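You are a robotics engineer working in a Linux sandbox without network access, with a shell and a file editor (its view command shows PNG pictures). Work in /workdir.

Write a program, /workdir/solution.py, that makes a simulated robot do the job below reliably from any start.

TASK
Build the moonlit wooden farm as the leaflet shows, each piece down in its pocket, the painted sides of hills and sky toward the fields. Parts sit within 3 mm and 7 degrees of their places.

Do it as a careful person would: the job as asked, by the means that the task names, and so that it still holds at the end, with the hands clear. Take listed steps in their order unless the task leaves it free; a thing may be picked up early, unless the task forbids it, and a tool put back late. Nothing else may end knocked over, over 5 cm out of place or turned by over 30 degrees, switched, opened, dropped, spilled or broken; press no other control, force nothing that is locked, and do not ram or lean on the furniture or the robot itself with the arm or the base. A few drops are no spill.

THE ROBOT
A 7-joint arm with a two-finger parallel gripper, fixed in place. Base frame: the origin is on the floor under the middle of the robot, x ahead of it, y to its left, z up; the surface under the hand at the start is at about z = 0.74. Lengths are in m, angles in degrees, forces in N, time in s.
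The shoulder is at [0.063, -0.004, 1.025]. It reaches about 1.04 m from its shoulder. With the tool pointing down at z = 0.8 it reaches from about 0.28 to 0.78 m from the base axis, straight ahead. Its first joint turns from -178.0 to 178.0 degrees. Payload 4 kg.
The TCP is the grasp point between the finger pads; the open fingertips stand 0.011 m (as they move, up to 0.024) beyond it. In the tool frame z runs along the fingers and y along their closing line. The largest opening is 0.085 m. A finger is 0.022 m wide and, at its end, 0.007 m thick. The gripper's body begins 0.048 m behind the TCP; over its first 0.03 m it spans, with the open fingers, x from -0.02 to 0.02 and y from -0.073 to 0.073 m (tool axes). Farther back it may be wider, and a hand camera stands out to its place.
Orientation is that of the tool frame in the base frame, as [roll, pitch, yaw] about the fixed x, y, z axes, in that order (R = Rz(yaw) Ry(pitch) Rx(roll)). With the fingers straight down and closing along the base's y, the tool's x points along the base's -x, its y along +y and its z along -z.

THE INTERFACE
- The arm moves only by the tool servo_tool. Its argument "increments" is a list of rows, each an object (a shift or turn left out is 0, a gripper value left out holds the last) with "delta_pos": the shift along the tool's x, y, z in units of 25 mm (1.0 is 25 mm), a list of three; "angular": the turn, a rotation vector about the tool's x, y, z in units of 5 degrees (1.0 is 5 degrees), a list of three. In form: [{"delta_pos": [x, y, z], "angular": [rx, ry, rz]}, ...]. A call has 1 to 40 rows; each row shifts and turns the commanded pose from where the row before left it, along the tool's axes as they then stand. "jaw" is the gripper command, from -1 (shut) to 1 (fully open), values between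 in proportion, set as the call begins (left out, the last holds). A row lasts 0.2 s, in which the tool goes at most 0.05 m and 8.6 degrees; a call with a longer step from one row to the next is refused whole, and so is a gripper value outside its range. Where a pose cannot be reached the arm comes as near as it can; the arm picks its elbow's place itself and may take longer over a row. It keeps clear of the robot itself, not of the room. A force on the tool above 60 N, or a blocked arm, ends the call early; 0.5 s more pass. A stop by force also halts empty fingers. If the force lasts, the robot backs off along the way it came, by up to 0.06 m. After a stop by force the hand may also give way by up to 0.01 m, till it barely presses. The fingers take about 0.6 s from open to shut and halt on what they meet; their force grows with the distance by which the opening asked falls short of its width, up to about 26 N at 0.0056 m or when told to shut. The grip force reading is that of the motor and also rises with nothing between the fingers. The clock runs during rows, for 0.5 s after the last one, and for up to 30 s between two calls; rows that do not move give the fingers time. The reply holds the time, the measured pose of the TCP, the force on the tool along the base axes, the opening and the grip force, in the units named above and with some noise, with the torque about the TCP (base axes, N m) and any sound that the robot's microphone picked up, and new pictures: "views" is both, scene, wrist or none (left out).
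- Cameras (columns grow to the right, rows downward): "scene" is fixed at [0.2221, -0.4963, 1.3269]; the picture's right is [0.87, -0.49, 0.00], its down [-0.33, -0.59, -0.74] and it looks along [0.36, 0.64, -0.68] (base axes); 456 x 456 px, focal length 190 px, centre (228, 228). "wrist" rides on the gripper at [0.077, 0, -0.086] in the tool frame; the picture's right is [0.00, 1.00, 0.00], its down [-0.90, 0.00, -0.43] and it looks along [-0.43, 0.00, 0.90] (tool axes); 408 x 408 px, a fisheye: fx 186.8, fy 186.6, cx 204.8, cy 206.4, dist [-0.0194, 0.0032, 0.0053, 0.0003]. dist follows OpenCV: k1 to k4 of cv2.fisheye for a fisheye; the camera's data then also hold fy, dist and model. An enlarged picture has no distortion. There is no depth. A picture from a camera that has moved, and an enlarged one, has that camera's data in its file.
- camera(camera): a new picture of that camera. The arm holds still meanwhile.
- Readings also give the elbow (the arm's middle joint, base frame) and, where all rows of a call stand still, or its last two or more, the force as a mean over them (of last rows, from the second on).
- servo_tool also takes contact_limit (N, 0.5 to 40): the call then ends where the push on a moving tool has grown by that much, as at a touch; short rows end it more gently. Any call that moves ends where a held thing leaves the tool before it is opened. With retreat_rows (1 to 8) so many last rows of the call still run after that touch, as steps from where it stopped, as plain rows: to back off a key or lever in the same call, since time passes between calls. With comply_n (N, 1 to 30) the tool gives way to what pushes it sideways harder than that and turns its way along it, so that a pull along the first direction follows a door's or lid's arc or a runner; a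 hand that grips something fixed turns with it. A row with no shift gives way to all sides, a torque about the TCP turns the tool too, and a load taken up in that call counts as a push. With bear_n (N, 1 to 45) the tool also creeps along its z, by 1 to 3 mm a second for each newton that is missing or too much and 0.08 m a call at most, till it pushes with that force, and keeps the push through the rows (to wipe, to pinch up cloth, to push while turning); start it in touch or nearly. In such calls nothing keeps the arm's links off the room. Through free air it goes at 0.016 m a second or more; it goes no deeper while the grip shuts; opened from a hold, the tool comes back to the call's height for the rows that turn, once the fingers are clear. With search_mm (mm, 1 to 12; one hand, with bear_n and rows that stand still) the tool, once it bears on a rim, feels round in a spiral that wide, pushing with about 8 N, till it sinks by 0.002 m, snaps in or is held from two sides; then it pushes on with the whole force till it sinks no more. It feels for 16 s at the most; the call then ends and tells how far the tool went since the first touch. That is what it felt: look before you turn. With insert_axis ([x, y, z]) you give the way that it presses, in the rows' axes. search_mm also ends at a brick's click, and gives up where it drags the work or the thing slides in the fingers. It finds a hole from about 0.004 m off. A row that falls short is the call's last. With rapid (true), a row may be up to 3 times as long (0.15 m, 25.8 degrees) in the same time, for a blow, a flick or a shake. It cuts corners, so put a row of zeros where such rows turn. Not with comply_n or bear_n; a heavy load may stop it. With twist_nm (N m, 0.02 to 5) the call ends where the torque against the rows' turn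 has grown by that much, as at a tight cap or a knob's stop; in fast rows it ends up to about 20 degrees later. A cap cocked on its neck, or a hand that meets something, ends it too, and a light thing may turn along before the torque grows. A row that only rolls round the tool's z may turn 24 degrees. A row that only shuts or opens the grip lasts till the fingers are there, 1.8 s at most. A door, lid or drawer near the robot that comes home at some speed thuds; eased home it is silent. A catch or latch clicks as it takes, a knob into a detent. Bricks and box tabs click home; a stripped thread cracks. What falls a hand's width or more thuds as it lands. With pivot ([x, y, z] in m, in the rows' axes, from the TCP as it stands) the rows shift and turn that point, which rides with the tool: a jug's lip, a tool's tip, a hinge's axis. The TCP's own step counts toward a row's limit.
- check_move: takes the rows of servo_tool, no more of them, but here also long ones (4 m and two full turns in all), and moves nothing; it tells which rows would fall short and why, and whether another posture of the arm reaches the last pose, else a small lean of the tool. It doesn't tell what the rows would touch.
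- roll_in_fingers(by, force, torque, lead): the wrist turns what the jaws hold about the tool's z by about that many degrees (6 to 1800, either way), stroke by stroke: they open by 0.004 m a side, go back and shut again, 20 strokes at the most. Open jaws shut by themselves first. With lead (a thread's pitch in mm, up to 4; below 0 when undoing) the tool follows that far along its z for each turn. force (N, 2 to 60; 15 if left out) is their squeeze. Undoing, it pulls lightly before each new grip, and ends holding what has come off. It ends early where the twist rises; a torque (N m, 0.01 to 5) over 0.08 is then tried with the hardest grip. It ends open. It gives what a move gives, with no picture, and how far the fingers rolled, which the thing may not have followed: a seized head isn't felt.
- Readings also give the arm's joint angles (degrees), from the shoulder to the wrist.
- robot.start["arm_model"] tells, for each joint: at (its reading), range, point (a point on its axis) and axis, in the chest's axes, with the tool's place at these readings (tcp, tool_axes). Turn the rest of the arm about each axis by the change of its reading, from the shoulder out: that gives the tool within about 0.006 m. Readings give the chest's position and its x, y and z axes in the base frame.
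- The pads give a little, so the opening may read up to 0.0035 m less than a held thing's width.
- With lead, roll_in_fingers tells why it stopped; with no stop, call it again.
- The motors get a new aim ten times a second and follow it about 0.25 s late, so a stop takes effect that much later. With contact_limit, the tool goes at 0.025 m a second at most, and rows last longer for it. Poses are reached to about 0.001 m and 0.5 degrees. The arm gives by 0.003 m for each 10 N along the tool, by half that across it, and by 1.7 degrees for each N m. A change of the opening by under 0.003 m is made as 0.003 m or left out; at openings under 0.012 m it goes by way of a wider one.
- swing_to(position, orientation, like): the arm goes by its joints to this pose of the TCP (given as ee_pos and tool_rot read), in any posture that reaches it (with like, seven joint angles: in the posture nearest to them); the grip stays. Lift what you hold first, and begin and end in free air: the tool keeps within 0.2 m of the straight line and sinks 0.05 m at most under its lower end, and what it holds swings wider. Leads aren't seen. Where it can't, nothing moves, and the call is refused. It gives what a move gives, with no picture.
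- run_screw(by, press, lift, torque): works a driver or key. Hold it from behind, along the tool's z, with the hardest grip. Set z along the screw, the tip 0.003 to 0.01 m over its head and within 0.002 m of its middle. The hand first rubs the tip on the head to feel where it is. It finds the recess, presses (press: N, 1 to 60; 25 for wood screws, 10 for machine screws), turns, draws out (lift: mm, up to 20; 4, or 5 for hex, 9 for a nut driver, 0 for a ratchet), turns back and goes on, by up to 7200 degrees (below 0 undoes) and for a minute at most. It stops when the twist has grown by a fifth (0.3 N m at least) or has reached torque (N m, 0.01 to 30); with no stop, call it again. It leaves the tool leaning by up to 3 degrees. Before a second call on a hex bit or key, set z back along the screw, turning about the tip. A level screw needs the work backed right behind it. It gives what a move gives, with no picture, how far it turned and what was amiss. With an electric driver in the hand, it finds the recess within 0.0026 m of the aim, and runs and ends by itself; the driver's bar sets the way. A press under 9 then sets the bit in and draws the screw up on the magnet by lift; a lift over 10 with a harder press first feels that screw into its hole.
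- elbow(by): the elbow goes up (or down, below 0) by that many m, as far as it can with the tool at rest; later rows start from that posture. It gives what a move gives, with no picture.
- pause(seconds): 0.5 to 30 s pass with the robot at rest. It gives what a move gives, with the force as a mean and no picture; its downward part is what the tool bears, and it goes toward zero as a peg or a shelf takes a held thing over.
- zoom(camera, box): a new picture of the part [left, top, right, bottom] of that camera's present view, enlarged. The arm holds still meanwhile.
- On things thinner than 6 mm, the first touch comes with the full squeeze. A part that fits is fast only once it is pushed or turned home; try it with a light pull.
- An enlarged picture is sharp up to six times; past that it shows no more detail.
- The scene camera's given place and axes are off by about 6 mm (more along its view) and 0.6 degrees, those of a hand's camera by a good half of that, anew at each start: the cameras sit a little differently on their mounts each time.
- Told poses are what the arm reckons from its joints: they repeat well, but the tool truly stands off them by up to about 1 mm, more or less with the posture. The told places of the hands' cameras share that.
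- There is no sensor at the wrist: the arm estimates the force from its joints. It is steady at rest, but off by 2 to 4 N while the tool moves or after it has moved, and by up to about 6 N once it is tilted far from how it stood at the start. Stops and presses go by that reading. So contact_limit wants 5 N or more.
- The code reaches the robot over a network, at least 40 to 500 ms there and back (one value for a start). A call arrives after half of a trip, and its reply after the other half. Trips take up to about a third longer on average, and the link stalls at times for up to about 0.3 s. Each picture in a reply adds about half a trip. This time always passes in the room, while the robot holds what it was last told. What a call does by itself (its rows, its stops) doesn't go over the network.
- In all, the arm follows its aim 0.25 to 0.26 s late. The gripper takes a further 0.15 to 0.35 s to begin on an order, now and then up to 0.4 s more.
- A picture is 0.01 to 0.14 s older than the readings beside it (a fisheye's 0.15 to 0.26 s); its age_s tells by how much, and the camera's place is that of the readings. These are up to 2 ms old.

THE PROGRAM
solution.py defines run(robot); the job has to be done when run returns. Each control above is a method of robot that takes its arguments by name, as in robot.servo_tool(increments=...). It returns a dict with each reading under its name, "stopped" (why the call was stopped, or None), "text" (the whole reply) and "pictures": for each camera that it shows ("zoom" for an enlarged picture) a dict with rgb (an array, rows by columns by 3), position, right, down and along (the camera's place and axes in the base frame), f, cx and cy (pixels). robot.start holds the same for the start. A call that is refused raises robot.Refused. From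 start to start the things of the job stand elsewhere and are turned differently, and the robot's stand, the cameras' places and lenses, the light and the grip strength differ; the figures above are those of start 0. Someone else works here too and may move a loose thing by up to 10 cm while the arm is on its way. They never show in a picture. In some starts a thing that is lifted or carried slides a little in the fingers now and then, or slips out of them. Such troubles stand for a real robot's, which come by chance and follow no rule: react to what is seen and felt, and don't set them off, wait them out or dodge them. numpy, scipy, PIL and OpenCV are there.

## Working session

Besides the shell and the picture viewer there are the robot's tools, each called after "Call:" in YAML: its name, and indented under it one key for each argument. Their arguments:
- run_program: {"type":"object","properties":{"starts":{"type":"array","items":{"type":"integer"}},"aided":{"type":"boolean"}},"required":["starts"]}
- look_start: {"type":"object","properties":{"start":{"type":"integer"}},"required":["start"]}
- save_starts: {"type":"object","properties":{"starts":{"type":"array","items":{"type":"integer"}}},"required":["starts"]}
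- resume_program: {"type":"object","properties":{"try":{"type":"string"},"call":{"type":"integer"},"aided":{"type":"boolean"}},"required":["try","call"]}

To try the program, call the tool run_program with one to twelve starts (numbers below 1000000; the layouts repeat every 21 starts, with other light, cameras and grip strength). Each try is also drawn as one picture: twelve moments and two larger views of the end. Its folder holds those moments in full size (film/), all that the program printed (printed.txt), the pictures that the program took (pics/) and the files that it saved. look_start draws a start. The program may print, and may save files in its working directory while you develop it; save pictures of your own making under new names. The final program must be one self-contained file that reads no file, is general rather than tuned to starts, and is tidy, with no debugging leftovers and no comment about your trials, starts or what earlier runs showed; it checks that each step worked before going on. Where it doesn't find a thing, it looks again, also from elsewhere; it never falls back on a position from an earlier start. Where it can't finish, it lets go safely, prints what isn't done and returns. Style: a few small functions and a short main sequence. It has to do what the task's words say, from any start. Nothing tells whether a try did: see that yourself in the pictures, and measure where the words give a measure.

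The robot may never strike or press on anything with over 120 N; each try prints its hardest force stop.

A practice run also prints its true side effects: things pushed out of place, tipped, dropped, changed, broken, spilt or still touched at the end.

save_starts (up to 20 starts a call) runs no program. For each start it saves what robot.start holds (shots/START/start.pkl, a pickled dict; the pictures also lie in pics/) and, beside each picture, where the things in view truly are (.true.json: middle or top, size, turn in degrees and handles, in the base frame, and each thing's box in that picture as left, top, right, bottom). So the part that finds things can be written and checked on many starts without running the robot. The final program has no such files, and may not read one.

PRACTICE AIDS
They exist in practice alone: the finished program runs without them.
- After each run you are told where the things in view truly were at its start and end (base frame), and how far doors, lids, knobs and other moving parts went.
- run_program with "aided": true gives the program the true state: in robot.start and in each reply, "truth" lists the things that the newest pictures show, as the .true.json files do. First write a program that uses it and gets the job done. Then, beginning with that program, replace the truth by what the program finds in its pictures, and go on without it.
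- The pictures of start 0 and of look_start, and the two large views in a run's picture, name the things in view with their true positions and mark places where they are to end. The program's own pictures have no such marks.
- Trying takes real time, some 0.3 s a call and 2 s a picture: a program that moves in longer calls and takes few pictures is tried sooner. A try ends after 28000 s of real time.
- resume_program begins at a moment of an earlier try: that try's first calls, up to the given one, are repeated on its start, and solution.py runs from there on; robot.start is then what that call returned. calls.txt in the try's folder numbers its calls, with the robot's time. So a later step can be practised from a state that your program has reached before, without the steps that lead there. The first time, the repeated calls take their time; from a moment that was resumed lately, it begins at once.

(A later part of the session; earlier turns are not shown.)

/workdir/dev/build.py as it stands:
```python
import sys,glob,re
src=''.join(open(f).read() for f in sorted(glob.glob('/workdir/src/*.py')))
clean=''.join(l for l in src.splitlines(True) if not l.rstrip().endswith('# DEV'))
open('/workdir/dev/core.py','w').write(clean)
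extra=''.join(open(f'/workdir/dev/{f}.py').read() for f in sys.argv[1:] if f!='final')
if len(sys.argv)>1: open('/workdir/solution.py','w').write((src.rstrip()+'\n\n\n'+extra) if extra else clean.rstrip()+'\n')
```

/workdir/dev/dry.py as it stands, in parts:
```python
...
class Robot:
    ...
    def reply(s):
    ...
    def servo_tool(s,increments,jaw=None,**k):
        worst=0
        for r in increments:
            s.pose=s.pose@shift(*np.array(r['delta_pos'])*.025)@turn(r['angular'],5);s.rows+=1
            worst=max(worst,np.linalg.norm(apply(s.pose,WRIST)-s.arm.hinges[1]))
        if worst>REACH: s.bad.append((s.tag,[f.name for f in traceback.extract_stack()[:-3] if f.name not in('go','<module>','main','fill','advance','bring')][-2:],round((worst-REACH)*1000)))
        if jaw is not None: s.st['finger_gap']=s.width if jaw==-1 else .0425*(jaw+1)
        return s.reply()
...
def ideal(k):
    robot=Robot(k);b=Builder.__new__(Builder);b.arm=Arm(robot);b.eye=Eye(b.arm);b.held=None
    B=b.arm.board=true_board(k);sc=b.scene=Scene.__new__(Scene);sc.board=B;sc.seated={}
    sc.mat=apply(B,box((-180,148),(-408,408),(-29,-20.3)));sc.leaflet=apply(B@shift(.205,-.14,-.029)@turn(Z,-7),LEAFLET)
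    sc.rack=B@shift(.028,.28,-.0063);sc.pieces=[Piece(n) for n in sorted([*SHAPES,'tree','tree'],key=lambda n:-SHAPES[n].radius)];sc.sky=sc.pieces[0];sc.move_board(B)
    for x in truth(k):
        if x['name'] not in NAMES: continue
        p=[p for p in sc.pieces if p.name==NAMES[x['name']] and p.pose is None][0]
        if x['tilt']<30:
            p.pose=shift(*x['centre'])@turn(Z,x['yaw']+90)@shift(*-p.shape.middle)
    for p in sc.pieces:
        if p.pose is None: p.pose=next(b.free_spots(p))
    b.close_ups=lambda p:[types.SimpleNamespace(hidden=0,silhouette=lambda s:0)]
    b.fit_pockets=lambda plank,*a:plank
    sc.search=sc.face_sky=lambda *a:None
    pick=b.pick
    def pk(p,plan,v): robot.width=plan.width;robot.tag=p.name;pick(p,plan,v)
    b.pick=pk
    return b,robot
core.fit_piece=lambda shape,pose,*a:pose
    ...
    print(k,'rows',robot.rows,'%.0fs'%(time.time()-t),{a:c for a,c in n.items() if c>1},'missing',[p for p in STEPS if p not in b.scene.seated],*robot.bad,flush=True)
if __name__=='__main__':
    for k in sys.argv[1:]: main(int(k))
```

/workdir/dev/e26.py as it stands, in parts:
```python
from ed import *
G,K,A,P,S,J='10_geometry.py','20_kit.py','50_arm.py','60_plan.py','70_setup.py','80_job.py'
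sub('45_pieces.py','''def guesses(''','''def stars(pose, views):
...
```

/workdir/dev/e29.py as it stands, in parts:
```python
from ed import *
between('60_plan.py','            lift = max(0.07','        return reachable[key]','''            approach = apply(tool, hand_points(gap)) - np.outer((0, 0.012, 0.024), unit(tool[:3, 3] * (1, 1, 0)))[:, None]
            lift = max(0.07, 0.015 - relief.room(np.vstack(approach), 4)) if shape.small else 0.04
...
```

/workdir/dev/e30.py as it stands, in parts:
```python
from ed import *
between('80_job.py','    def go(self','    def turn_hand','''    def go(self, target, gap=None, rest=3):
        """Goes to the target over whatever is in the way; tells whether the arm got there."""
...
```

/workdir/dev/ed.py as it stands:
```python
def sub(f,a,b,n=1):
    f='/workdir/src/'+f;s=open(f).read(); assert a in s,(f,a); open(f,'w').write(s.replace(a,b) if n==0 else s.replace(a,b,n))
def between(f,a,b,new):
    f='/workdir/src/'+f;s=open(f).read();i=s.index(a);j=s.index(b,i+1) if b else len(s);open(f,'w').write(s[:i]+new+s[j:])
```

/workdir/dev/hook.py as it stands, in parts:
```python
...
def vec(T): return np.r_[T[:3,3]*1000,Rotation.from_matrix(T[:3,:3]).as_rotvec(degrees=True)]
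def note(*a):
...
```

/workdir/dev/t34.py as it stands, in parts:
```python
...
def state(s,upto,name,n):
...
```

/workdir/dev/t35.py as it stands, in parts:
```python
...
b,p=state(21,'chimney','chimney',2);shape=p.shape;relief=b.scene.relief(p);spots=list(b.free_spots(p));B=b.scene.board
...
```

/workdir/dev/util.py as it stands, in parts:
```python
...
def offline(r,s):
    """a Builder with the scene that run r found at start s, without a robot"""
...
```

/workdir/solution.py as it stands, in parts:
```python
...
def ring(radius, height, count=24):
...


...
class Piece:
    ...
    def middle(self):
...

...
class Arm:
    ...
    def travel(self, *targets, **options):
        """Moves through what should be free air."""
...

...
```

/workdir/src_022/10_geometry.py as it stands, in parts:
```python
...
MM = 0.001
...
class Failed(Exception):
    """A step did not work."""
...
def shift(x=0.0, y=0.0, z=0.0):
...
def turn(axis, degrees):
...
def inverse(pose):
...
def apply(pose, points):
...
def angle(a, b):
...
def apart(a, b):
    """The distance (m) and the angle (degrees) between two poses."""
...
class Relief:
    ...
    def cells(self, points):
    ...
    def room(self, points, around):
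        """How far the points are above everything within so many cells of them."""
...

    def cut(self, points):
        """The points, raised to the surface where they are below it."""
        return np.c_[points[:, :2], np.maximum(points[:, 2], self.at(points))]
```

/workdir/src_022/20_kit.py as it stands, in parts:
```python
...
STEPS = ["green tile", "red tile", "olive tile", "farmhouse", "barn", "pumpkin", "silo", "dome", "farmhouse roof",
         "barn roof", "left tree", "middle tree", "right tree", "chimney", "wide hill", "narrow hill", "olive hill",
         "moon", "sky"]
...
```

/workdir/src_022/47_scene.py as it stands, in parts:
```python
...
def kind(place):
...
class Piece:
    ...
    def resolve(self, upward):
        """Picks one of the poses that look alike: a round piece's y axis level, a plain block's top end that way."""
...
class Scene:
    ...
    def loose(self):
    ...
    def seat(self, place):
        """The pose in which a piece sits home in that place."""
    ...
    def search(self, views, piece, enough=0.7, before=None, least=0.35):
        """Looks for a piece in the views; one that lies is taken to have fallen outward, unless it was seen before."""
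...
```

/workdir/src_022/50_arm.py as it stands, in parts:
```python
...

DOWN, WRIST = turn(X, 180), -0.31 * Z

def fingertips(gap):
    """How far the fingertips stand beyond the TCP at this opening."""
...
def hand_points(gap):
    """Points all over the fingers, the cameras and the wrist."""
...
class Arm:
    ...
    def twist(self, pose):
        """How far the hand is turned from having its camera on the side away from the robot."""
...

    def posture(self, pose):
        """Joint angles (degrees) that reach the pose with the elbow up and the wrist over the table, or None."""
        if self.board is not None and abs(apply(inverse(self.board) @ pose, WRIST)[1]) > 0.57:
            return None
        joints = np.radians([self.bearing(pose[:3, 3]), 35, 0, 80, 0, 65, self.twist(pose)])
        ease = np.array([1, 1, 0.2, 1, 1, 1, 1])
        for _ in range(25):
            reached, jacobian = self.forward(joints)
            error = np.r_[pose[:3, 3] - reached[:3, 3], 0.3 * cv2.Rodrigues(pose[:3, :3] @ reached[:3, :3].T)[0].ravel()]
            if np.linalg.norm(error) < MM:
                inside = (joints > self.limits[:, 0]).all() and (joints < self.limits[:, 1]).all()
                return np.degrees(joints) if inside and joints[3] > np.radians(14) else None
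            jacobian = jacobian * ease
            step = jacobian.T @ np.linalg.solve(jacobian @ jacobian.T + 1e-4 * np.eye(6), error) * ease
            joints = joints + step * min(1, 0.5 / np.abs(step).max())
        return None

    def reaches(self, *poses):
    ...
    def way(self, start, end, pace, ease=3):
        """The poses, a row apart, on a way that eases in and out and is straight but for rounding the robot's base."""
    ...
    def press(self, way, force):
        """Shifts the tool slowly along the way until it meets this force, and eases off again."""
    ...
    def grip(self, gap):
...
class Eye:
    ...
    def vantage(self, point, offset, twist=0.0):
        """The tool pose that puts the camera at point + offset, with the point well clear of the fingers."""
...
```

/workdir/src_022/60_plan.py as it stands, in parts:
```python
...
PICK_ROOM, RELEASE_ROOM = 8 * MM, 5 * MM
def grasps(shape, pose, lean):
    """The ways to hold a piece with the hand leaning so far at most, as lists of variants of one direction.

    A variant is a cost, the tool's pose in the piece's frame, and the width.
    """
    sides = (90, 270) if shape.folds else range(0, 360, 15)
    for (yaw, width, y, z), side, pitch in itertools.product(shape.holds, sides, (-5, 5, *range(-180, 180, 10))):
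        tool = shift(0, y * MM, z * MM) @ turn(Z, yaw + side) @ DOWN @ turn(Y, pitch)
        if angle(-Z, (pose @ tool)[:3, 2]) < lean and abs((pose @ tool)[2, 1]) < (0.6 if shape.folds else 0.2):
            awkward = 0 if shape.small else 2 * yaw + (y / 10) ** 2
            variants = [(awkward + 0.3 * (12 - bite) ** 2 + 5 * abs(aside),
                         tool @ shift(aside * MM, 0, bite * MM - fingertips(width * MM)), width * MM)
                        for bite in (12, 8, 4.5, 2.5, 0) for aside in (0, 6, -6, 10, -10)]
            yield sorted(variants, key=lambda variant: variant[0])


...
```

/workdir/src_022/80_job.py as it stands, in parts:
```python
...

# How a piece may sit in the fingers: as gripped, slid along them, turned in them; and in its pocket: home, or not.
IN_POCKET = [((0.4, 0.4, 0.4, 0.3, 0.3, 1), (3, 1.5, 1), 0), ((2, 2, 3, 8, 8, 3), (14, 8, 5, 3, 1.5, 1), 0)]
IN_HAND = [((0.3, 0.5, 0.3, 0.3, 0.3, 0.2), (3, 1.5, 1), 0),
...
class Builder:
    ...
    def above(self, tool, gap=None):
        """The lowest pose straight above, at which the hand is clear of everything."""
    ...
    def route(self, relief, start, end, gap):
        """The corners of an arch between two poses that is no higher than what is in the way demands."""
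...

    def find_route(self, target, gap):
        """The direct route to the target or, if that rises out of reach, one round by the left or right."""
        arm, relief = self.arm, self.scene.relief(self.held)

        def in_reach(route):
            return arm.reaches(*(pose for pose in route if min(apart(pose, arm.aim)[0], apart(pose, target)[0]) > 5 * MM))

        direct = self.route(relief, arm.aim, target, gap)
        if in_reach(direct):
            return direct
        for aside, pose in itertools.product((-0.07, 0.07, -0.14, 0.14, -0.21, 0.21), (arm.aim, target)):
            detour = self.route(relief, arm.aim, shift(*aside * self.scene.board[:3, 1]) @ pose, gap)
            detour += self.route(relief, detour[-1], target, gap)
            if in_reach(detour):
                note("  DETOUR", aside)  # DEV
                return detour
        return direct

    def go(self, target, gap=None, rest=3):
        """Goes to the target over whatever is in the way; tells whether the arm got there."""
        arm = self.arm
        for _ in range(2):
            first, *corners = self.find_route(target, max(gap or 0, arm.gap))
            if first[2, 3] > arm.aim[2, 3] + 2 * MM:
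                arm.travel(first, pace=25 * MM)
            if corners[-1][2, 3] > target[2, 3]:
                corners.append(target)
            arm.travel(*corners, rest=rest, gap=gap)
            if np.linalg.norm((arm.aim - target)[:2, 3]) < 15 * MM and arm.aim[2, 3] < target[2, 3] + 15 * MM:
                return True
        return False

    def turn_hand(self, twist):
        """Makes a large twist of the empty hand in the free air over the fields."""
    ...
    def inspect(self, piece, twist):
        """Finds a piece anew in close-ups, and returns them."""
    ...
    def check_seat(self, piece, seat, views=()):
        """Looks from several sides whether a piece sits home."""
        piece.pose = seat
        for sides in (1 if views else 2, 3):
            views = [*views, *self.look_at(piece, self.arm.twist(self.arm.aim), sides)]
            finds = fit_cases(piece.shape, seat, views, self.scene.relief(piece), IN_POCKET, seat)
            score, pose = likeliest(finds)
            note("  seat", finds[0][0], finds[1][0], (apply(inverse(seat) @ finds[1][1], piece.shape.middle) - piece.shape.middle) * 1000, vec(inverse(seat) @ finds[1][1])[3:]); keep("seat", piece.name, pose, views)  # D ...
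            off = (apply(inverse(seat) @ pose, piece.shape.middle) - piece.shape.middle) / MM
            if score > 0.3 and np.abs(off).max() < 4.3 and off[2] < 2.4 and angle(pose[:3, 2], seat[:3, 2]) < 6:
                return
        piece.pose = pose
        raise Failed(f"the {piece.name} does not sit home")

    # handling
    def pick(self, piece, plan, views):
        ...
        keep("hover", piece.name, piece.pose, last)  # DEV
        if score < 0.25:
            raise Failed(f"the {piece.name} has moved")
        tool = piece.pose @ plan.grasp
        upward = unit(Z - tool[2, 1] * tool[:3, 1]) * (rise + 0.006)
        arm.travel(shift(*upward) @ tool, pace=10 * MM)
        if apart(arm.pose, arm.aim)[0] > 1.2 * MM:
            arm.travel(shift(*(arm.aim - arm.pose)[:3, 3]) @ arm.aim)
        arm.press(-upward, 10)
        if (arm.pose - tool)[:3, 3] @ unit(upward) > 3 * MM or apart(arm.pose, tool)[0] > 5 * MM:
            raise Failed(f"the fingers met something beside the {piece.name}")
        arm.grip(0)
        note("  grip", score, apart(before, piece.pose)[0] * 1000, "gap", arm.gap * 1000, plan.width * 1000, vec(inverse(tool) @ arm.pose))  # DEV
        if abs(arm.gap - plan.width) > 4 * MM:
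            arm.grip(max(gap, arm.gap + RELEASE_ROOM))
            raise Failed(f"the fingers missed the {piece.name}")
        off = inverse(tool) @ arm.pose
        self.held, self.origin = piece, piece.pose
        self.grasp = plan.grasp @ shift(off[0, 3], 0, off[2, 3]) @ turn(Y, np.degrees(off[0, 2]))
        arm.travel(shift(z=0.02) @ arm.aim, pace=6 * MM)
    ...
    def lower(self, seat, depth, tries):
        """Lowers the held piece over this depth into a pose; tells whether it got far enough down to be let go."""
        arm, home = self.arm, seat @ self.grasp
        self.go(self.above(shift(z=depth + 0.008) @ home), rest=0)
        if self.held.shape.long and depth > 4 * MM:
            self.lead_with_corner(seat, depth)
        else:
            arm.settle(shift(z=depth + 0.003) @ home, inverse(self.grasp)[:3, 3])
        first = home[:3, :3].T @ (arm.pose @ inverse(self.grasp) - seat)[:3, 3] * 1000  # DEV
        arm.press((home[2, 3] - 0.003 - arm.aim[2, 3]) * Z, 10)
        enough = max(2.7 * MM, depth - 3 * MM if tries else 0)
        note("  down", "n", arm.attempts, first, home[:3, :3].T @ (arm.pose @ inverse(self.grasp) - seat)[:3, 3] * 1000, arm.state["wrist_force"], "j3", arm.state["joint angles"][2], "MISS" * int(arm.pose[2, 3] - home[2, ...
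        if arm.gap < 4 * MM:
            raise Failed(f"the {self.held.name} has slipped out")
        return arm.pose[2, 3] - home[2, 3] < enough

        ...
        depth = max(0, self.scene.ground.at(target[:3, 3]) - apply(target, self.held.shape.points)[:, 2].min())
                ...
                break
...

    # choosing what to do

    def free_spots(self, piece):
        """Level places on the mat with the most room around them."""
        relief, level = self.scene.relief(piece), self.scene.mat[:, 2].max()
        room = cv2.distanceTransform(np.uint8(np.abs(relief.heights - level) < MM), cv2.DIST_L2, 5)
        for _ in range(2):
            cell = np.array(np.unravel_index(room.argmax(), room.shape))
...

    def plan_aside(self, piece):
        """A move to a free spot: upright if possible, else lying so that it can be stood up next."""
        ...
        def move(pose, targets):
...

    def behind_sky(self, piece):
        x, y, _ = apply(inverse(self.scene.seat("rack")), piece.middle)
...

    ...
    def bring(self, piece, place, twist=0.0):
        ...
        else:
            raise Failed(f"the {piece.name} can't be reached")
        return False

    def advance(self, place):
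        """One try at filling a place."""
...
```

```bash
cd /workdir; awk '$1>=110 && $1<=300' runs/022_start64/out.txt | cut -c1-150; echo; awk '$1>=575 && $1<=635' runs/022_start67/out.txt | cut -c1-150; echo;  awk '$1>=465 && $1<=520' runs/022_start75/out.txt | cut -c1-150; echo; awk '$1>=950 && $1<=1060' runs/022_start80/out.txt | cut -c1-150
```

```text
  128 v25    stars 304 0
  128 v25    inspect 0.92 0.92 [116.7 280.3 -16.7] tilt 0 moved 0.72
  128 v25    plan 19.75 [ -0.   -2.2 139.3] pitch 10.00 twist 66 90
  146 v27    grip 0.88 0.24 gap 8.80 9.00 [-0.   0.4 -0.1 -0.   0.1  0. ]
  152 v29    inhand 0.87 0.83 0.73  foot [-0.3 -0.5  0. ] rot [-0.1 -0.1 -0. ] gap 8.80
  152 v30    board 0.99 [-0.14, 0.27, -0.0, 0.01]
  167 v30    down n 5 [ 1.  -0.8 -2. ] [ 0.5 -0.8  0.8] [1.6, -2.2, 1.7] j3 -10.50 
  176 v34    seat 0.11 0.18 [  0.2 -14.7 -11.7] [16.9  0.6 -0.1]
  183 v40    seat 0.05 0.37 [  1.    3.2 -34.4] [ 1.1  2.2 -0.3]
  183 v40    FAILED the sky does not sit home
  183 v40  STEP green tile
  198 v43    inspect 0.97 0.97 [170.1 267.9 -28.7] tilt 0 moved 0.14
  198 v43    plan 89.02 [ 2.2  0.  35.8] pitch 10.00 twist 24 35
  206 v44    grip 0.93 0.11 gap 30.00 30.00 [ 0.3  0.2 -0.3  0.  -0.1 -0. ]
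  213 v45    inhand 0.91 0.87 0.77  foot [ 0.2 -1.4  0.1] rot [ 0.1  0.  -0.1] gap 30.00
  213 v46    board 1.00 [-0.25, -0.36, 0.0, -0.05]
  219 v46    down n 1 [  1.8  -0.  -10.3] [ 0.6  0.3 -0.3] [2.1, -0.4, 1.5] j3 -7.30 
  225 v48    seat 0.94 0.94 [ 0.5 -0.3 -0.2] [-0.6  0.3  0.1]
  225 v48  STEP red tile
  225 v48    SKY BACK
  234 v52    stars 0 0
  234 v52    stars 0 0
  234 v52    inspect 0.02 0.84 [52.   0.2 -9. ] tilt 7 moved 34.45
  234 v52    plan 33.17 [ -0.   -2.2 139.3] pitch 10.00 twist 90 67
  257 v54    grip 0.85 0.19 gap 8.80 9.00 [ 0.1  0.7  0.7 -0.2  0.1 -0.1]
  263 v56    inhand 0.88 0.84 0.73  foot [-0.8 -0.3 -0. ] rot [-0.1 -0.2 -0. ] gap 8.80
  263 v57    board 1.00 [-0.84, 1.29, -0.0, -0.02]
  277 v57    down n 3 [ 0.5  0.2 -1.4] [0.1 0.8 1.1] [0.8, -2.1, 2.6] j3 -4.20 
  286 v61    seat 0.93 0.93 [-0.1  0.4 -1.2] [0.4 0.1 0.1]
  286 v61  STEP red tile
  295 v64    inspect 0.77 0.90 [-143.   380.1  -19.6] tilt 0 moved 1.20
  295 v64    plan 30.61 [ 0.   0.  33.1] pitch 0.00 twist 21 43

  578 v109   down n 3 [  0.2   0.1 -11.5] [ 0.   0.5 -1. ] [0.7, 0.2, -0.7] j3 0.40 
  584 v111   seat 0.89 0.89 [ 0.6 -0.3  0.5] [-0.4  0.5  0.8]
  584 v111 STEP middle tree
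  592 v114   inspect 0.81 0.81 [-57.6 185.4 -16.2] tilt 0 moved 0.90
  592 v114   plan 42.91 [-0.   0.  46.4] pitch 0.00 twist 57 80
  602 v115   FAILED the fingers met something beside the tree
  602 v115 STEP middle tree
  611 v118   inspect 0.88 0.88 [-57.7 185.5 -16.2] tilt 0 moved 0.11
  611 v118   plan 42.47 [-0.   0.  46.4] pitch 0.00 twist 60 80
  622 v119   grip 0.85 0.07 gap 26.00 26.00 [-0.1  0.2 -1.9  0.1 -0.   0.2]
  628 v120   inhand 0.86 0.81 0.74  foot [-0.3 -0.1 -0.1] rot [-0.2 -0.2 -0. ] gap 26.00
  628 v121   board 1.00 [0.35, -0.46, 0.0, -0.01]

  470 v87    seat 0.91 0.91 [-0.3  0.2  0.9] [-0.4  0.6 -0.1]
  470 v87  STEP pumpkin
  480 v90    inspect 0.93 0.93 [ -14.4 -388.6  -19.9] tilt 0 moved 0.60
  480 v90    plan 24.51 [ 0.  -0.  39.4] pitch 0.00 twist -2 1
  489 v91    FAILED the fingers met something beside the pumpkin
  489 v91  STEP pumpkin
  498 v94    inspect 0.93 0.93 [ -14.5 -388.5  -19.8] tilt 0 moved 0.19
  498 v94    plan 24.72 [ 0.  -0.  39.4] pitch 0.00 twist -5 1
  508 v95    grip 0.88 0.15 gap 26.70 27.00 [ 0.   0.3 -2.3 -0.1  0.3  0. ]
  513 v96    inhand 0.84 0.80 0.71  foot [0.2 0.  0.2] rot [-0. -0.  0.] gap 26.70
  513 v97    board 1.00 [0.12, -0.01, -0.0, 0.01]
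  520 v97    down n 0 [ -0.1   0.  -10.4] [0.5 0.2 0.1] [-0.1, 1.1, 0.9] j3 -15.30 

  956 v187   inspect 0.93 0.92 [ 61.3 279.8 -16.6] tilt 0 moved 0.20
  956 v187   plan 19.61 [-0.  38.  97.5] pitch 0.00 twist 53 79
  965 v189   grip 0.94 0.17 gap 9.20 9.00 [-0.  -0.2  0.4 -0.2  0.   0.1]
  968 v189   STOP stopped in row 1: the held thing left the tool; the commanded pose is now the measured one [1.2, 0.4, 0.0] []
  968 v189   SHORT 274.67 0.23 [-11.6, 50.2, -6.6, 60.4, 5.5, 69.5, 50.2]
  968 v189   FAILED stopped in row 1: the held thing left the tool; the commanded pose is now the measured one
  969 v189 STEP olive hill
 1020 v201   inspect 0.53 0.84 [ 61.5 285.5 -11.4] tilt 2 moved 4.36
 1020 v201   plan 19.86 [-0.  38.  97.5] pitch 0.00 twist 53 79
 1041 v203   grip 0.89 0.24 gap 8.70 9.00 [-0.3 -0.2 -0.2  0.1 -0.2  0.1]
 1047 v205   inhand 0.90 0.82 0.76  foot [ 0.3 -0.   0. ] rot [-0.   0.  -0.1] gap 8.70
 1047 v206   board 1.00 [-0.09, -0.07, -0.0, 0.04]
```

```bash
cd /workdir/dev; export OMP_NUM_THREADS=1; cat > e31.py <<'EOF'
from ed import *
sub('60_plan.py',"(0.6 if shape.folds else 0.2)","(0.6 if shape.folds else 0.3)")
sub('50_arm.py','''    def posture(self, pose):
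        """Joint angles (degrees) that reach the pose with the elbow up and the wrist over the table, or None."""
        if self.board is not None and abs(apply(inverse(self.board) @ pose, WRIST)[1]) > 0.57:
            return None
''','''    def stretch(self, pose):
        """How far the wrist is from the shoulder."""
        return np.linalg.norm(apply(pose, WRIST) - self.hinges[1])

    def posture(self, pose):
        """Joint angles (degrees) that reach the pose with the elbow up and the wrist over the table, or None."""
        beside_table = self.board is not None and abs(apply(inverse(self.board) @ pose, WRIST)[1]) > 0.57
        if beside_table or self.stretch(pose) < LEAST_STRETCH:
            return None
''')
sub('50_arm.py','DOWN, WRIST = turn(X, 180), -0.31 * Z','DOWN, WRIST, LEAST_STRETCH = turn(X, 180), -0.31 * Z, 0.28')
between('80_job.py','    def find_route','    def go(self','''    def find_route(self, target, gap):
        """The direct route to the target or, if that leaves the arm's reach, one by a place beside either end."""
        arm, relief = self.arm, self.scene.relief(self.held)

        def in_reach(route):
            corners = [pose for pose in route if min(apart(pose, arm.aim)[0], apart(pose, target)[0]) > 5 * MM]
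            stretches = [arm.stretch(pose) for leg in zip(route, route[1:]) for pose in arm.way(*leg, 0.03, ease=1)]
            return min(stretches) > min(LEAST_STRETCH, arm.stretch(arm.aim)) - 5 * MM and arm.reaches(*corners)

        direct = self.route(relief, arm.aim, target, gap)
        if in_reach(direct):
            return direct
        for aside, pose in itertools.product(DETOURS @ self.scene.board[:3, :3].T, (arm.aim, target)):
            detour = self.route(relief, arm.aim, shift(*aside) @ pose, gap)
            detour += self.route(relief, detour[-1], target, gap)
            if in_reach(detour):
                note("  DETOUR", aside)  # DEV
                return detour
        return direct

''')
sub('80_job.py','''
# How a piece may sit in the fingers''','''
# The sidesteps, in the board's frame, by which a route may keep within the arm's reach.
DETOURS = 0.07 * np.array([-Y, Y, X, -2 * Y, 2 * Y, 2 * X, -3 * Y, 3 * Y])

# How a piece may sit in the fingers''')
between('80_job.py','        arm.press(-upward, 10)','        arm.grip(0)','''        for _ in range(2):
            arm.press((tool - arm.pose)[2, 3] * upward / upward[2], 10)
            if (arm.pose - tool)[2, 3] < 1.5 * MM:
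                break
        if (arm.pose - tool)[2, 3] > 3 * MM or apart(arm.pose, tool)[0] > 5 * MM:
            note("  met", vec(inverse(tool) @ arm.pose), arm.state["wrist_force"])  # DEV
            raise Failed(f"the fingers met something beside the {piece.name}")
''')
sub('80_job.py','''        self.go(self.above(shift(z=depth + 0.008) @ home), rest=0)
''','''        if not self.go(self.above(shift(z=depth + 0.008) @ home), rest=0):
            raise Failed(f"the place of the {self.held.name} is out of reach")
''')
sub('80_job.py','''        piece.pose = pose
        raise Failed(f"the {piece.name} does not sit home")
''','''        if score < 0.5:
            self.scene.search(views[-4:], piece, 0.85, pose)
        if score >= 0.5 or piece.pose is None:
            piece.pose = pose
        raise Failed(f"the {piece.name} does not sit home")
''')
EOF
python3 e31.py; python3 - <<'EOF'
s=open('dry.py').read()
s=s.replace("worst=0\n","worst=0;least=1\n").replace("            worst=max(worst,","            least=min(least,s.arm.stretch(s.pose));worst=max(worst,").replace("        if jaw is not None","        if least<.272: s.bad.append((s.tag,'near',[f.name for f in traceback.extract_stack()[:-3] if f.name not in('go','<module>','main','fill','advance','bring')][-2:],round(least*1000)))\n        if jaw is not None")
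s=s.replace("p.pose=shift(*x['centre'])@turn(Z,x['yaw']+90)@shift(*-p.shape.middle)","p.pose=shift(*x['centre'])@turn(Z,x['yaw']+90)@shift(*-p.shape.middle)")
s=s.replace("    for p in sc.pieces:\n        if p.pose is None","    runs=[r.split('/')[-2] for r in sorted(glob.glob('/workdir/runs/02[1-9]_*/log.pkl')) if int(r.split('start')[-1].split('/')[0])%21==k]\n    if runs:\n        r,st=runs[-1].split('_start');sc=b.scene=offline(r,int(st)).scene;b.arm.board=sc.board\n    for p in sc.pieces:\n        if p.pose is None")
open('dry.py','w').write(s)
EOF
cd ..; python3 dev/build.py hook; cd dev; (python3 dry.py 0 1 2 3 4 5 6 7 8 9 10 > /tmp/d1.txt 2>&1 &  python3 dry.py 11 12 13 14 15 16 17 18 19 20 > /tmp/d2.txt 2>&1; wait); cat /tmp/d1.txt /tmp/d2.txt | cut -c1-500
```

```text
0 rows 2608 30s {'farmhouse roof': 2, 'chimney': 3} missing []
1 rows 3468 97s {'green tile': 2, 'red tile': 2, 'silo': 3, 'middle tree': 4, 'right tree': 3} missing []
2 rows 2577 24s {'right tree': 3} missing []
3 rows 2264 20s {} missing []
4 rows 2512 24s {'right tree': 3} missing []
5 rows 2279 19s {} missing []
6 rows 2375 27s {'sky': 2} missing [] ('narrow hill', ['inspect', 'look_at'], 3) ('moon', ['pk', 'pick'], 3) ('moon', ['pk', 'pick'], 0) ('sky', ['pk', 'pick'], 6) ('sky', ['pk', 'pick'], 5) ('sky', ['pk', 'pick'], 3) ('sky', ['ad', 'put_down'], 0) ('sky', ['insert', 'check_place'], 33)
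7 rows 2627 26s {'barn roof': 2, 'chimney': 3} missing []
8 rows 2741 41s {'dome': 2, 'right tree': 2, 'chimney': 2} missing []
9 rows 2538 48s {'right tree': 2, 'chimney': 2} missing []
10 rows 2554 46s {'right tree': 2, 'chimney': 2} missing []
11 rows 2526 54s {'right tree': 2, 'chimney': 2} missing []
12 rows 2573 48s {'green tile': 2, 'red tile': 2} missing []
13 rows 2283 18s {} missing []
14 rows 2511 30s {'silo': 2, 'right tree': 2} missing []
15 rows 2471 25s {'right tree': 3} missing []
16 rows 2634 37s {'green tile': 2, 'red tile': 2, 'olive tile': 2} missing [] ('sky', ['insert', 'release'], 1)
17 rows 2294 21s {} missing []
18 rows 2226 17s {} missing []
19 rows 2241 17s {} missing []
20 rows 2557 44s {'right tree': 2, 'chimney': 2} missing []
```

```bash
cd /workdir/dev; export OMP_NUM_THREADS=1; cat > mc.py <<'EOF'
"""Monte Carlo of dropped small pieces: mc.py N layouts..."""
from dry import *
def cases(k,n):
    b,robot=ideal(k);sc=b.scene;P0=[p.pose for p in sc.pieces];home=b.eye.vantage(apply(sc.board,(-.1,0,0)),.35*Z)
    for i in n:
        rng=np.random.default_rng(k*1000+i)
        for p,q in zip(sc.pieces,P0): p.pose=q
        if sc.sky.pose[:3,0]@sc.board[:3,0]<0: sc.sky.pose=sc.sky.pose@turn(Z,180)
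        sc.seated={};place=STEPS[rng.integers(14)]
        for pl in STEPS[:STEPS.index(place)]:
            p=[p for p in sc.loose() if p.name==kind(pl)][0];p.pose=sc.seat(pl);sc.seated[pl]=p
        same=[p for p in sc.loose() if p.name==kind(place)];p=same[0];R=sc.relief(p);sh=p.shape
        for q,pl in zip(same[1:],STEPS[STEPS.index(place)+1:]): q.pose=sc.seat(pl);sc.seated[pl]=q
        while 1:
            at=p.middle+(sc.seat(place)[:3,3]-p.middle)*rng.uniform(0,.8)+rng.normal(0,.05,3)
            T=shift(*at)@turn(Z,rng.uniform(0,360))@sh.rests[rng.integers(len(sh.rests))]@shift(*-sh.middle);pts=apply(T,sh.cloud);h=R.at(pts)
            if np.ptp(h)<1e-4 and h[0]<.77 and apply(inverse(sc.board),pts)[:,0].min()>-.22: break
        p.pose=shift(z=h[0]-pts[:,2].min()-.0007)@T;p.resolve(p.middle-sc.board[:3,3])
        robot.pose=b.arm.aim=home;b.arm.state=robot.reply();robot.bad=[];b.held=None
        yield i,b,robot,place,p
if __name__=='__main__':
  for k in map(int,sys.argv[2:]):
    o=[]
    for i,b,robot,place,p in cases(k,range(int(sys.argv[1]))):
        d=(k,i,place,(apply(inverse(b.scene.board),p.middle)*1000).round().tolist(),round(p.tilt));n=0
        try:
            while place not in b.scene.seated and n<7: n+=1;b.advance(place)
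            e='loop'
        except Failed as x: e=str(x)
        o.append(n)
        if place not in b.scene.seated: print('FAIL',d,n,e,flush=True)
        elif any(x[1]=='near' or x[-1]>5 for x in robot.bad): print('bad',d,robot.bad[:2],flush=True)
    print(k,''.join(map(str,o)),flush=True)
EOF
(timeout 560 python3 mc.py 12 0 1 2 3 4 5 6 7 8 9 10 > /tmp/d1.txt 2>&1 &  timeout 560 python3 mc.py 12 11 12 13 14 15 16 17 18 19 20 > /tmp/d2.txt 2>&1; wait); cat /tmp/d1.txt /tmp/d2.txt | cut -c1-300
```

```text
FAIL (0, 6, 'silo', [-109.0, -156.0, -9.0], 90) 1 the silo can't be reached
0 321113123131
1 223111132111
FAIL (2, 6, 'olive tile', [-203.0, 39.0, -13.0], 90) 1 the olive tile can't be reached
2 313143113114
3 111213211211
4 111223233131
FAIL (5, 4, 'green tile', [-130.0, 94.0, -11.0], 0) 1 the green tile can't be reached
5 122211333131
6 322112121313
7 122211112211
8 231211341132
9 413311112111
FAIL (10, 1, 'silo', [-30.0, -17.0, 10.0], 90) 1 the silo can't be reached
10 113313111321
11 233113132113
FAIL (12, 8, 'dome', [-120.0, -117.0, -9.0], 120) 1 the dome can't be reached
12 211221221111
13 111121111131
FAIL (14, 3, 'middle tree', [-127.0, 111.0, -8.0], 108) 1 the tree can't be reached
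14 122113311121
15 121111212332
FAIL (16, 5, 'middle tree', [-17.0, 288.0, 5.0], 108) 1 the tree can't be reached
FAIL (16, 10, 'middle tree', [-123.0, 49.0, -9.0], 108) 1 the tree can't be reached
16 111311123112
FAIL (17, 9, 'chimney', [39.0, -150.0, -14.0], 90) 1 the chimney can't be reached
17 212221112121
18 113131311331
FAIL (19, 5, 'red tile', [-149.0, 150.0, -6.0], 90) 1 the red tile can't be reached
19 123151233123
20 112112122211
```

```bash
cd /workdir/dev; export OMP_NUM_THREADS=1; cat > e32.py <<'EOF'
from ed import *
between('60_plan.py','def grasps(','def plan_move','''def pinches(shape):
    """The lines along which the fingers can close on a piece: a cost, a tool pose on the line, and the width."""
    sides = (90, 270) if shape.folds else range(0, 360, 15)
    for (yaw, width, y, z), side in itertools.product(shape.holds, sides):
        awkward = 0 if shape.small else 2 * yaw + (y / 10) ** 2
        yield awkward, shift(0, y * MM, z * MM) @ turn(Z, yaw + side) @ DOWN, width * MM
    if shape.small:
        for side in (90, 270):
            yield 80, shift(*shape.middle) @ turn(X, side), shape.size[2]


def grasps(shape, pose, lean):
    """The ways to hold a piece with the hand leaning so far at most, as lists of variants of one direction.

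    A variant is a cost, the tool's pose in the piece's frame, and the width.
    """
    asides = (0, 6, -6, 10, -10) + (14, -14) * bool(shape.folds)
    for (awkward, line, width), pitch in itertools.product(pinches(shape), (-5, 5, *range(-180, 180, 10))):
        tool = line @ turn(Y, pitch)
        if angle(-Z, (pose @ tool)[:3, 2]) < lean and abs((pose @ tool)[2, 1]) < (0.6 if shape.folds else 0.3):
            variants = [(awkward + 0.3 * (12 - bite) ** 2 + 0.8 * aside ** 2,
                         tool @ shift(aside * MM, 0, bite * MM - fingertips(width)), width)
                        for bite in (12, 8, 4.5, 2.5, 0) for aside in asides]
            yield sorted(variants, key=lambda variant: variant[0])


''')
EOF
python3 e32.py; cd ..; python3 dev/build.py hook; cd dev; cat > t36.py <<'EOF'
from mc import *
for k,i in((0,6),(2,6),(5,4),(10,1),(12,8),(14,3),(16,5),(16,10),(17,9),(19,5)):
    for i,b,robot,place,p in cases(k,[i]):
        n=0;e=''
        try:
            while place not in b.scene.seated and n<7: n+=1;b.advance(place)
        except Failed as x: e=str(x)
        print(k,i,place,n,e,robot.bad[:2],flush=True)
b=offline('022',71);sc=b.scene;V,d=RUN('022',71)
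for place in STEPS[:12]:
    p=[p for p in sc.loose() if p.name==kind(place)][0];p.pose=sc.seat(place);sc.seated[place]=p
p=[p for p in sc.loose() if p.name=='tree'][0];p.pose=[k for k in d['keep'] if k[1]=='tree' and k[0]=='find'][-1][2];p.resolve(Z);sc.sky.pose=sc.seat('olive hill')
P=b.plan_aside(p);print(p.tilt,P and (P.cost,angle(Z,P.target[:3,2]),angle(-Z,(p.pose@P.grasp)[:3,2])))
R=sc.relief(p)
for vs in grasps(p.shape,p.pose,65):
    o=[round(R.room(apply(p.pose@g,hand_points(w+PICK_ROOM)),1)*1000) for c,g,w in vs];t=p.pose@vs[0][1]
    print(round(angle(-Z,t[:3,2])),round(b.arm.twist(t)),max(o),round(b.arm.stretch(t)*1000),end=' | ')
EOF
python3 t36.py
```

```text
0 6 silo 3  []
2 6 olive tile 3  []
5 4 green tile 1 the green tile can't be reached []
10 1 silo 3  []
12 8 dome 1 the dome can't be reached []
14 3 middle tree 1 the tree can't be reached []
16 5 middle tree 1 the tree can't be reached []
16 10 middle tree 1 the tree can't be reached []
17 9 chimney 3  []
19 5 red tile 3  []
108.0010944842695 (np.float64(86.68704325016853), np.float64(108.0), np.float64(14.317657111675103))
58 -80 -283 868 | 48 -80 -259 849 | 38 -80 -235 831 | 28 -81 -210 814 | 18 -81 -181 799 | 8 -81 12 786 | 2 -81 13 777 | 12 -81 12 771 | 22 -81 12 769 | 32 -81 12 770 | 42 -82 12 775 | 52 -82 12 784 | 62 -82 11 795 | 60 -77 -267 812 | 50 -79 -229 783 | 41 -80 -194 758 | 32 -82 -156 735 | 23 -83 -120 718 | 17 -84 6 705 | 14 -86 7 699 | 18 -87 6 698 | 26 -89 6 705 | 34 -90 6 717 | 43 -92 6 734 | 53 -93 6 756 | 62 -95 5 782 | 62 111 -22 810 | 53 110 2 812 | 43 109 6 817 | 34 107 6 824 | 26 106 6 832 | 18 105 6 842 | 14 104 7 854 | 17 103 6 866 | 23 102 6 878 | 32 100 -104 891 | 41 99 -180 903 | 50 98 -220 914 | 60 96 -245 924 | 62 98 -20 795 | 52 98 5 784 | 42 98 12 775 | 32 99 12 770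 | 22 99 12 769 | 12 99 12 771 | 2 99 13 777 | 8 99 12 786 | 18 99 8 799 | 28 99 -100 814 | 38 100 -175 831 | 48 100 -207 849 | 58 100 -233 868 | 62 85 -22 782 | 53 87 2 756 | 43 88 6 734 | 34 90 6 717 | 26 91 6 705 | 18 93 6 698 | 14 94 7 699 | 17 96 6 705 | 23 97 6 718 | 32 98 -2 735 | 41 100 -114 758 | 50 101 -159 783 | 60 103 -197 812 | 60 -84 -292 924 | 50 -82 -269 914 | 41 -81 -243 903 | 32 -80 -220 891 | 23 -78 -184 878 | 17 -77 6 866 | 14 -76 7 854 | 18 -75 6 842 | 26 -74 6 832 | 34 -73 6 824 | 43 -71 6 817 | 53 -70 6 812 | 62 -69 5 810 | 
```

```bash
cd /workdir/dev; export OMP_NUM_THREADS=1; cat > e33.py <<'EOF'
from ed import *
sub('10_geometry.py','''    def cut(self''','''    def clearings(self, lowest, highest):
        """For each cell, how many cells away the nearest one is that lies outside these heights."""
        return cv2.distanceTransform(np.uint8((self.heights > lowest) & (self.heights < highest)), cv2.DIST_L2, 5)

    def cut(self''')
sub('80_job.py','''        relief, level = self.scene.relief(piece), self.scene.mat[:, 2].max()
        room = cv2.distanceTransform(np.uint8(np.abs(relief.heights - level) < MM), cv2.DIST_L2, 5)
''','''        level = self.scene.mat[:, 2].max()
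        room = self.scene.relief(piece).clearings(level - MM, level + MM)
''')
sub('80_job.py','''    # choosing what to do
''','''    def drag(self, tool, way):
        """Sets the shut fingers on a piece's top and draws it along."""
        arm = self.arm
        self.turn_hand(arm.twist(tool))
        if self.go(self.above(shift(z=0.015) @ tool), 0.0):
            arm.travel(shift(z=0.008) @ tool, pace=10 * MM)
            arm.press(-0.012 * Z, 8)
            start = shift(z=-1.5 * MM) @ arm.aim
            arm.move(start, shift(*way) @ start, pace=3 * MM, contact_limit=20)
            arm.travel(shift(z=0.04) @ arm.aim, pace=10 * MM)

    # choosing what to do
''')
sub('80_job.py','''    def behind_sky(self''','''    def plan_drag(self, piece):
        """The tool's pose on a piece that is too hemmed in to be gripped, and the way toward more room; or None."""
        relief, cloud = self.scene.relief(piece), apply(piece.pose, piece.shape.cloud)
        room = relief.clearings(0, cloud[:, 2].min() + 4 * MM)
        ways = sorted(ring(18, 0, 16) * MM, key=lambda way: -np.sqrt(room[tuple(relief.cells(cloud + way).T)]).sum())
        for way, side, ahead in itertools.product(ways[:5], (0, 180, 90, 270), (0, 0.4)):
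            top = shift(*piece.middle[:2] + ahead * way[:2], piece.top + fingertips(0))
            tool = top @ turn(Z, np.degrees(np.arctan2(way[1], way[0])) + side) @ DOWN
            poses = [shift(*share * way) @ tool for share in (0, 0.5, 1)]
            if min(relief.room(apply(pose, hand_points(0)), 1) for pose in poses) > 0 and self.arm.reaches(*poses):
                return tool, way
        return None

    def behind_sky(self''')
sub('80_job.py','''        else:
            raise Failed(f"the {piece.name} can't be reached")
''','''        elif piece.shape.small and (drag := self.plan_drag(piece)):
            note("  DRAG", drag[1] * 1000)  # DEV
            self.drag(*drag)
        else:
            raise Failed(f"the {piece.name} can't be reached")
''')
EOF
python3 e33.py; python3 --version; cat > dragtest.py <<'EOF'
def _run(robot):
    b=Builder(robot);sc=b.scene
    for p in sorted([p for p in sc.pieces if p.shape.small and p.pose is not None and (p.tilt>45 or p.name in('olive tile','dome'))],key=lambda p:-p.tilt):
        for _ in range(2):
            b.inspect(p,0);m=p.middle;d=b.plan_drag(p)
            if not d: print(p.name,'none');break
            b.drag(*d);b.inspect(p,b.arm.twist(b.arm.aim));print(p.name,round(p.tilt),(d[1]*1000).round(),((p.middle-m)*1000).round())
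EOF
python3 - <<'EOF'
s=open('dry.py').read()
s=s.replace("    b.pick=pk\n","""    b.pick=pk;drag=b.drag
    def dg(tool,way):
        robot.width=0;drag(tool,way);p=min(sc.loose(),key=lambda p:np.linalg.norm(p.middle-tool[:3,3]));p.pose=shift(*way*(1 if p.shape.folds else .5))@p.pose;print('drag',end=' ')
    b.drag=dg
""")
open('dry.py','w').write(s)
EOF
sed -i '/^b=offline/,$d' t36.py; cd ..; python3 dev/build.py hook dragtest; cd dev; python3 t36.py
```

```text
Python 3.13.15
0 6 silo 3  []
2 6 olive tile 3  []
drag 5 4 green tile 2  []
10 1 silo 3  []
drag 12 8 dome 4  []
drag 14 3 middle tree 4  []
drag 16 5 middle tree 4  []
drag 16 10 middle tree 4  []
17 9 chimney 3  []
19 5 red tile 3  []
```

Call:
run_program:
  starts: [1,8]

```text
start 1: the program ran to its end; ended at 435 s after 179 calls; force stops 0; side effects: none; picture: runs/023_start1/film.png
truly, at the start (base frame, m): night sky panel middle [0.721, -0.26, 0.823], turned -135.0 degrees; olive hill panel middle [0.682, -0.221, 0.801], turned -135.0 degrees; wide green hill middle [0.687, -0.138, 0.79], turned -135.0 degrees; narrow green hill middle [0.593, -0.231, 0.789], turned -135.0 degrees; wooden moon middle [0.66, -0.072, 0.821], turned -135.0 degrees; wooden tree middle [0.389, -0.221, 0.782], turned -67.0 degrees; wooden tree middle [0.673, -0.468, 0.752], turned -148.0 degrees; wooden tree middle [0.682, -0.363, 0.773], turned 69.0 degrees; green field tile middle [0.75, -0.305, 0.749], turned -89.0 degrees; red field tile middle [0.607, -0.005, 0.758], turned -70.0 degrees; olive field tile middle [0.528, -0.139, 0.758], turned 29.0 degrees; wooden barn middle [0.124, -0.467, 0.769], turned -146.0 degrees; barn roof middle [0.199, -0.6, 0.76], turned 120.0 degrees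; wooden farmhouse middle [0.244, -0.723, 0.771], turned 104.0 degrees; farmhouse roof middle [0.157, -0.403, 0.761], turned -35.0 degrees; wooden chimney middle [0.214, -0.465, 0.763], turned 37.0 degrees
truly, at the end (base frame, m): night sky panel middle [0.721, -0.259, 0.823], turned -135.0 degrees; olive hill panel middle [0.682, -0.221, 0.801], turned -135.0 degrees; wide green hill middle [0.687, -0.138, 0.79], turned -135.0 degrees; narrow green hill middle [0.593, -0.231, 0.789], turned -135.0 degrees; wooden moon middle [0.66, -0.072, 0.821], turned -135.0 degrees; wooden tree middle [0.389, -0.221, 0.782], turned -67.0 degrees; wooden tree middle [0.673, -0.468, 0.752], turned -148.0 degrees; wooden tree middle [0.682, -0.363, 0.773], turned 69.0 degrees; green field tile middle [0.75, -0.305, 0.749], turned -89.0 degrees; red field tile middle [0.607, -0.005, 0.758], turned -70.0 degrees; olive field tile middle [0.527, -0.137, 0.758], turned 29.0 degrees; wooden barn middle [0.124, -0.467, 0.769], turned -146.0 degrees; barn roof middle [0.199, -0.6, 0.76], turned 120.0 degrees; wooden farmhouse middle [0.244, -0.723, 0.771], turned 104.0 degrees; farmhouse roof middle [0.157, -0.403, 0.761], turned -35.0 degrees; wooden chimney middle [0.214, -0.465, 0.763], turned 37.0 degrees
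tree none
silo 90 [-13. -13.   0.] [-5. -4. -1.]
silo 90 [-13. -13.   0.] [-1. -3.  0.]
olive tile 0 [-13.  13.   0.] [-0.  0.  0.]
olive tile 0 [-13.  13.   0.] [-1.  1.  0.]
dome 0 [-17.   7.   0.] [ 0. -0.  0.]
dome 0 [-17.   7.   0.] [-0.  0.  0.]

start 8: the program ran to its end; ended at 263 s after 127 calls; force stops 0; side effects: none; picture: runs/023_start8/film.png
truly, at the start (base frame, m): night sky panel middle [0.685, -0.295, 0.823], turned -135.0 degrees; olive hill panel middle [0.646, -0.256, 0.801], turned -135.0 degrees; wide green hill middle [0.651, -0.173, 0.79], turned -135.0 degrees; narrow green hill middle [0.558, -0.267, 0.789], turned -135.0 degrees; wooden moon middle [0.625, -0.107, 0.821], turned -135.0 degrees; wooden tree middle [0.677, -0.354, 0.773], turned -96.0 degrees; wooden tree middle [0.506, -0.187, 0.782], turned -4.0 degrees; wooden tree middle [0.567, -0.481, 0.773], turned -130.0 degrees; green field tile middle [0.517, -0.129, 0.758], turned -135.0 degrees; red field tile middle [0.547, -0.064, 0.758], turned -180.0 degrees; olive field tile middle [0.402, -0.225, 0.758], turned -144.0 degrees; wooden barn middle [0.071, -0.468, 0.767], turned 172.0 degrees; barn roof middle [0.25, -0.656, 0.76], turned -64.0 degrees; wooden farmhouse middle [0.185, -0.7, 0.771], turned 104.0 degrees; farmhouse roof middle [0.001, -0.543, 0.76], turned 141.0 degrees; wooden silo middle [0.049, -0.593, 0.78], turned -46.0 degrees
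truly, at the end (base frame, m): night sky panel middle [0.685, -0.295, 0.823], turned -135.0 degrees; olive hill panel middle [0.646, -0.256, 0.801], turned -135.0 degrees; wide green hill middle [0.651, -0.173, 0.79], turned -135.0 degrees; narrow green hill middle [0.558, -0.267, 0.789], turned -135.0 degrees; wooden moon middle [0.625, -0.107, 0.821], turned -135.0 degrees; wooden tree middle [0.677, -0.354, 0.773], turned -96.0 degrees; wooden tree middle [0.506, -0.187, 0.782], turned -4.0 degrees; wooden tree middle [0.567, -0.481, 0.773], turned -130.0 degrees; green field tile middle [0.517, -0.129, 0.758], turned -135.0 degrees; red field tile middle [0.547, -0.064, 0.758], turned -180.0 degrees; olive field tile middle [0.401, -0.224, 0.758], turned -144.0 degrees; wooden barn middle [0.071, -0.468, 0.767], turned 172.0 degrees; barn roof middle [0.25, -0.656, 0.76], turned -64.0 degrees; wooden farmhouse middle [0.139, -0.641, 0.771], turned 103.0 degrees; farmhouse roof middle [0.001, -0.543, 0.76], turned 140.0 degrees; wooden silo middle [0.049, -0.593, 0.78], turned -46.0 degrees
dome 90 [-13. -13.   0.] [-6. -7.  3.]
dome 150 [-13. -13.   0.] [ 16. -10.  -3.]
olive tile 0 [-13.  13.   0.] [-1.  0.  0.]
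olive tile 0 [-13.  13.   0.] [-0. -0.  0.]
```

```bash
cd /workdir/dev; export OMP_NUM_THREADS=1; cat > e34.py <<'EOF'
from ed import *
sub('80_job.py','''            start = shift(z=-1.5 * MM) @ arm.aim
            arm.move(start, shift(*way) @ start, pace=3 * MM, contact_limit=20)
            arm.travel(shift(z=0.04) @ arm.aim, pace=10 * MM)
''','''            note("  touch", (arm.pose - tool)[:3, 3] * 1000, arm.state["wrist_force"], arm.gap)  # DEV
            arm.move(shift(*way) @ arm.aim, pace=1.5 * MM, bear_n=7)
            note("  drawn", (arm.pose - tool)[:3, 3] * 1000, arm.state["wrist_force"])  # DEV
            arm.travel(shift(z=0.04) @ arm.aim, pace=10 * MM)
''')
EOF
python3 e34.py; cd ..; python3 dev/build.py hook dragtest
```

```text
(no output)
```

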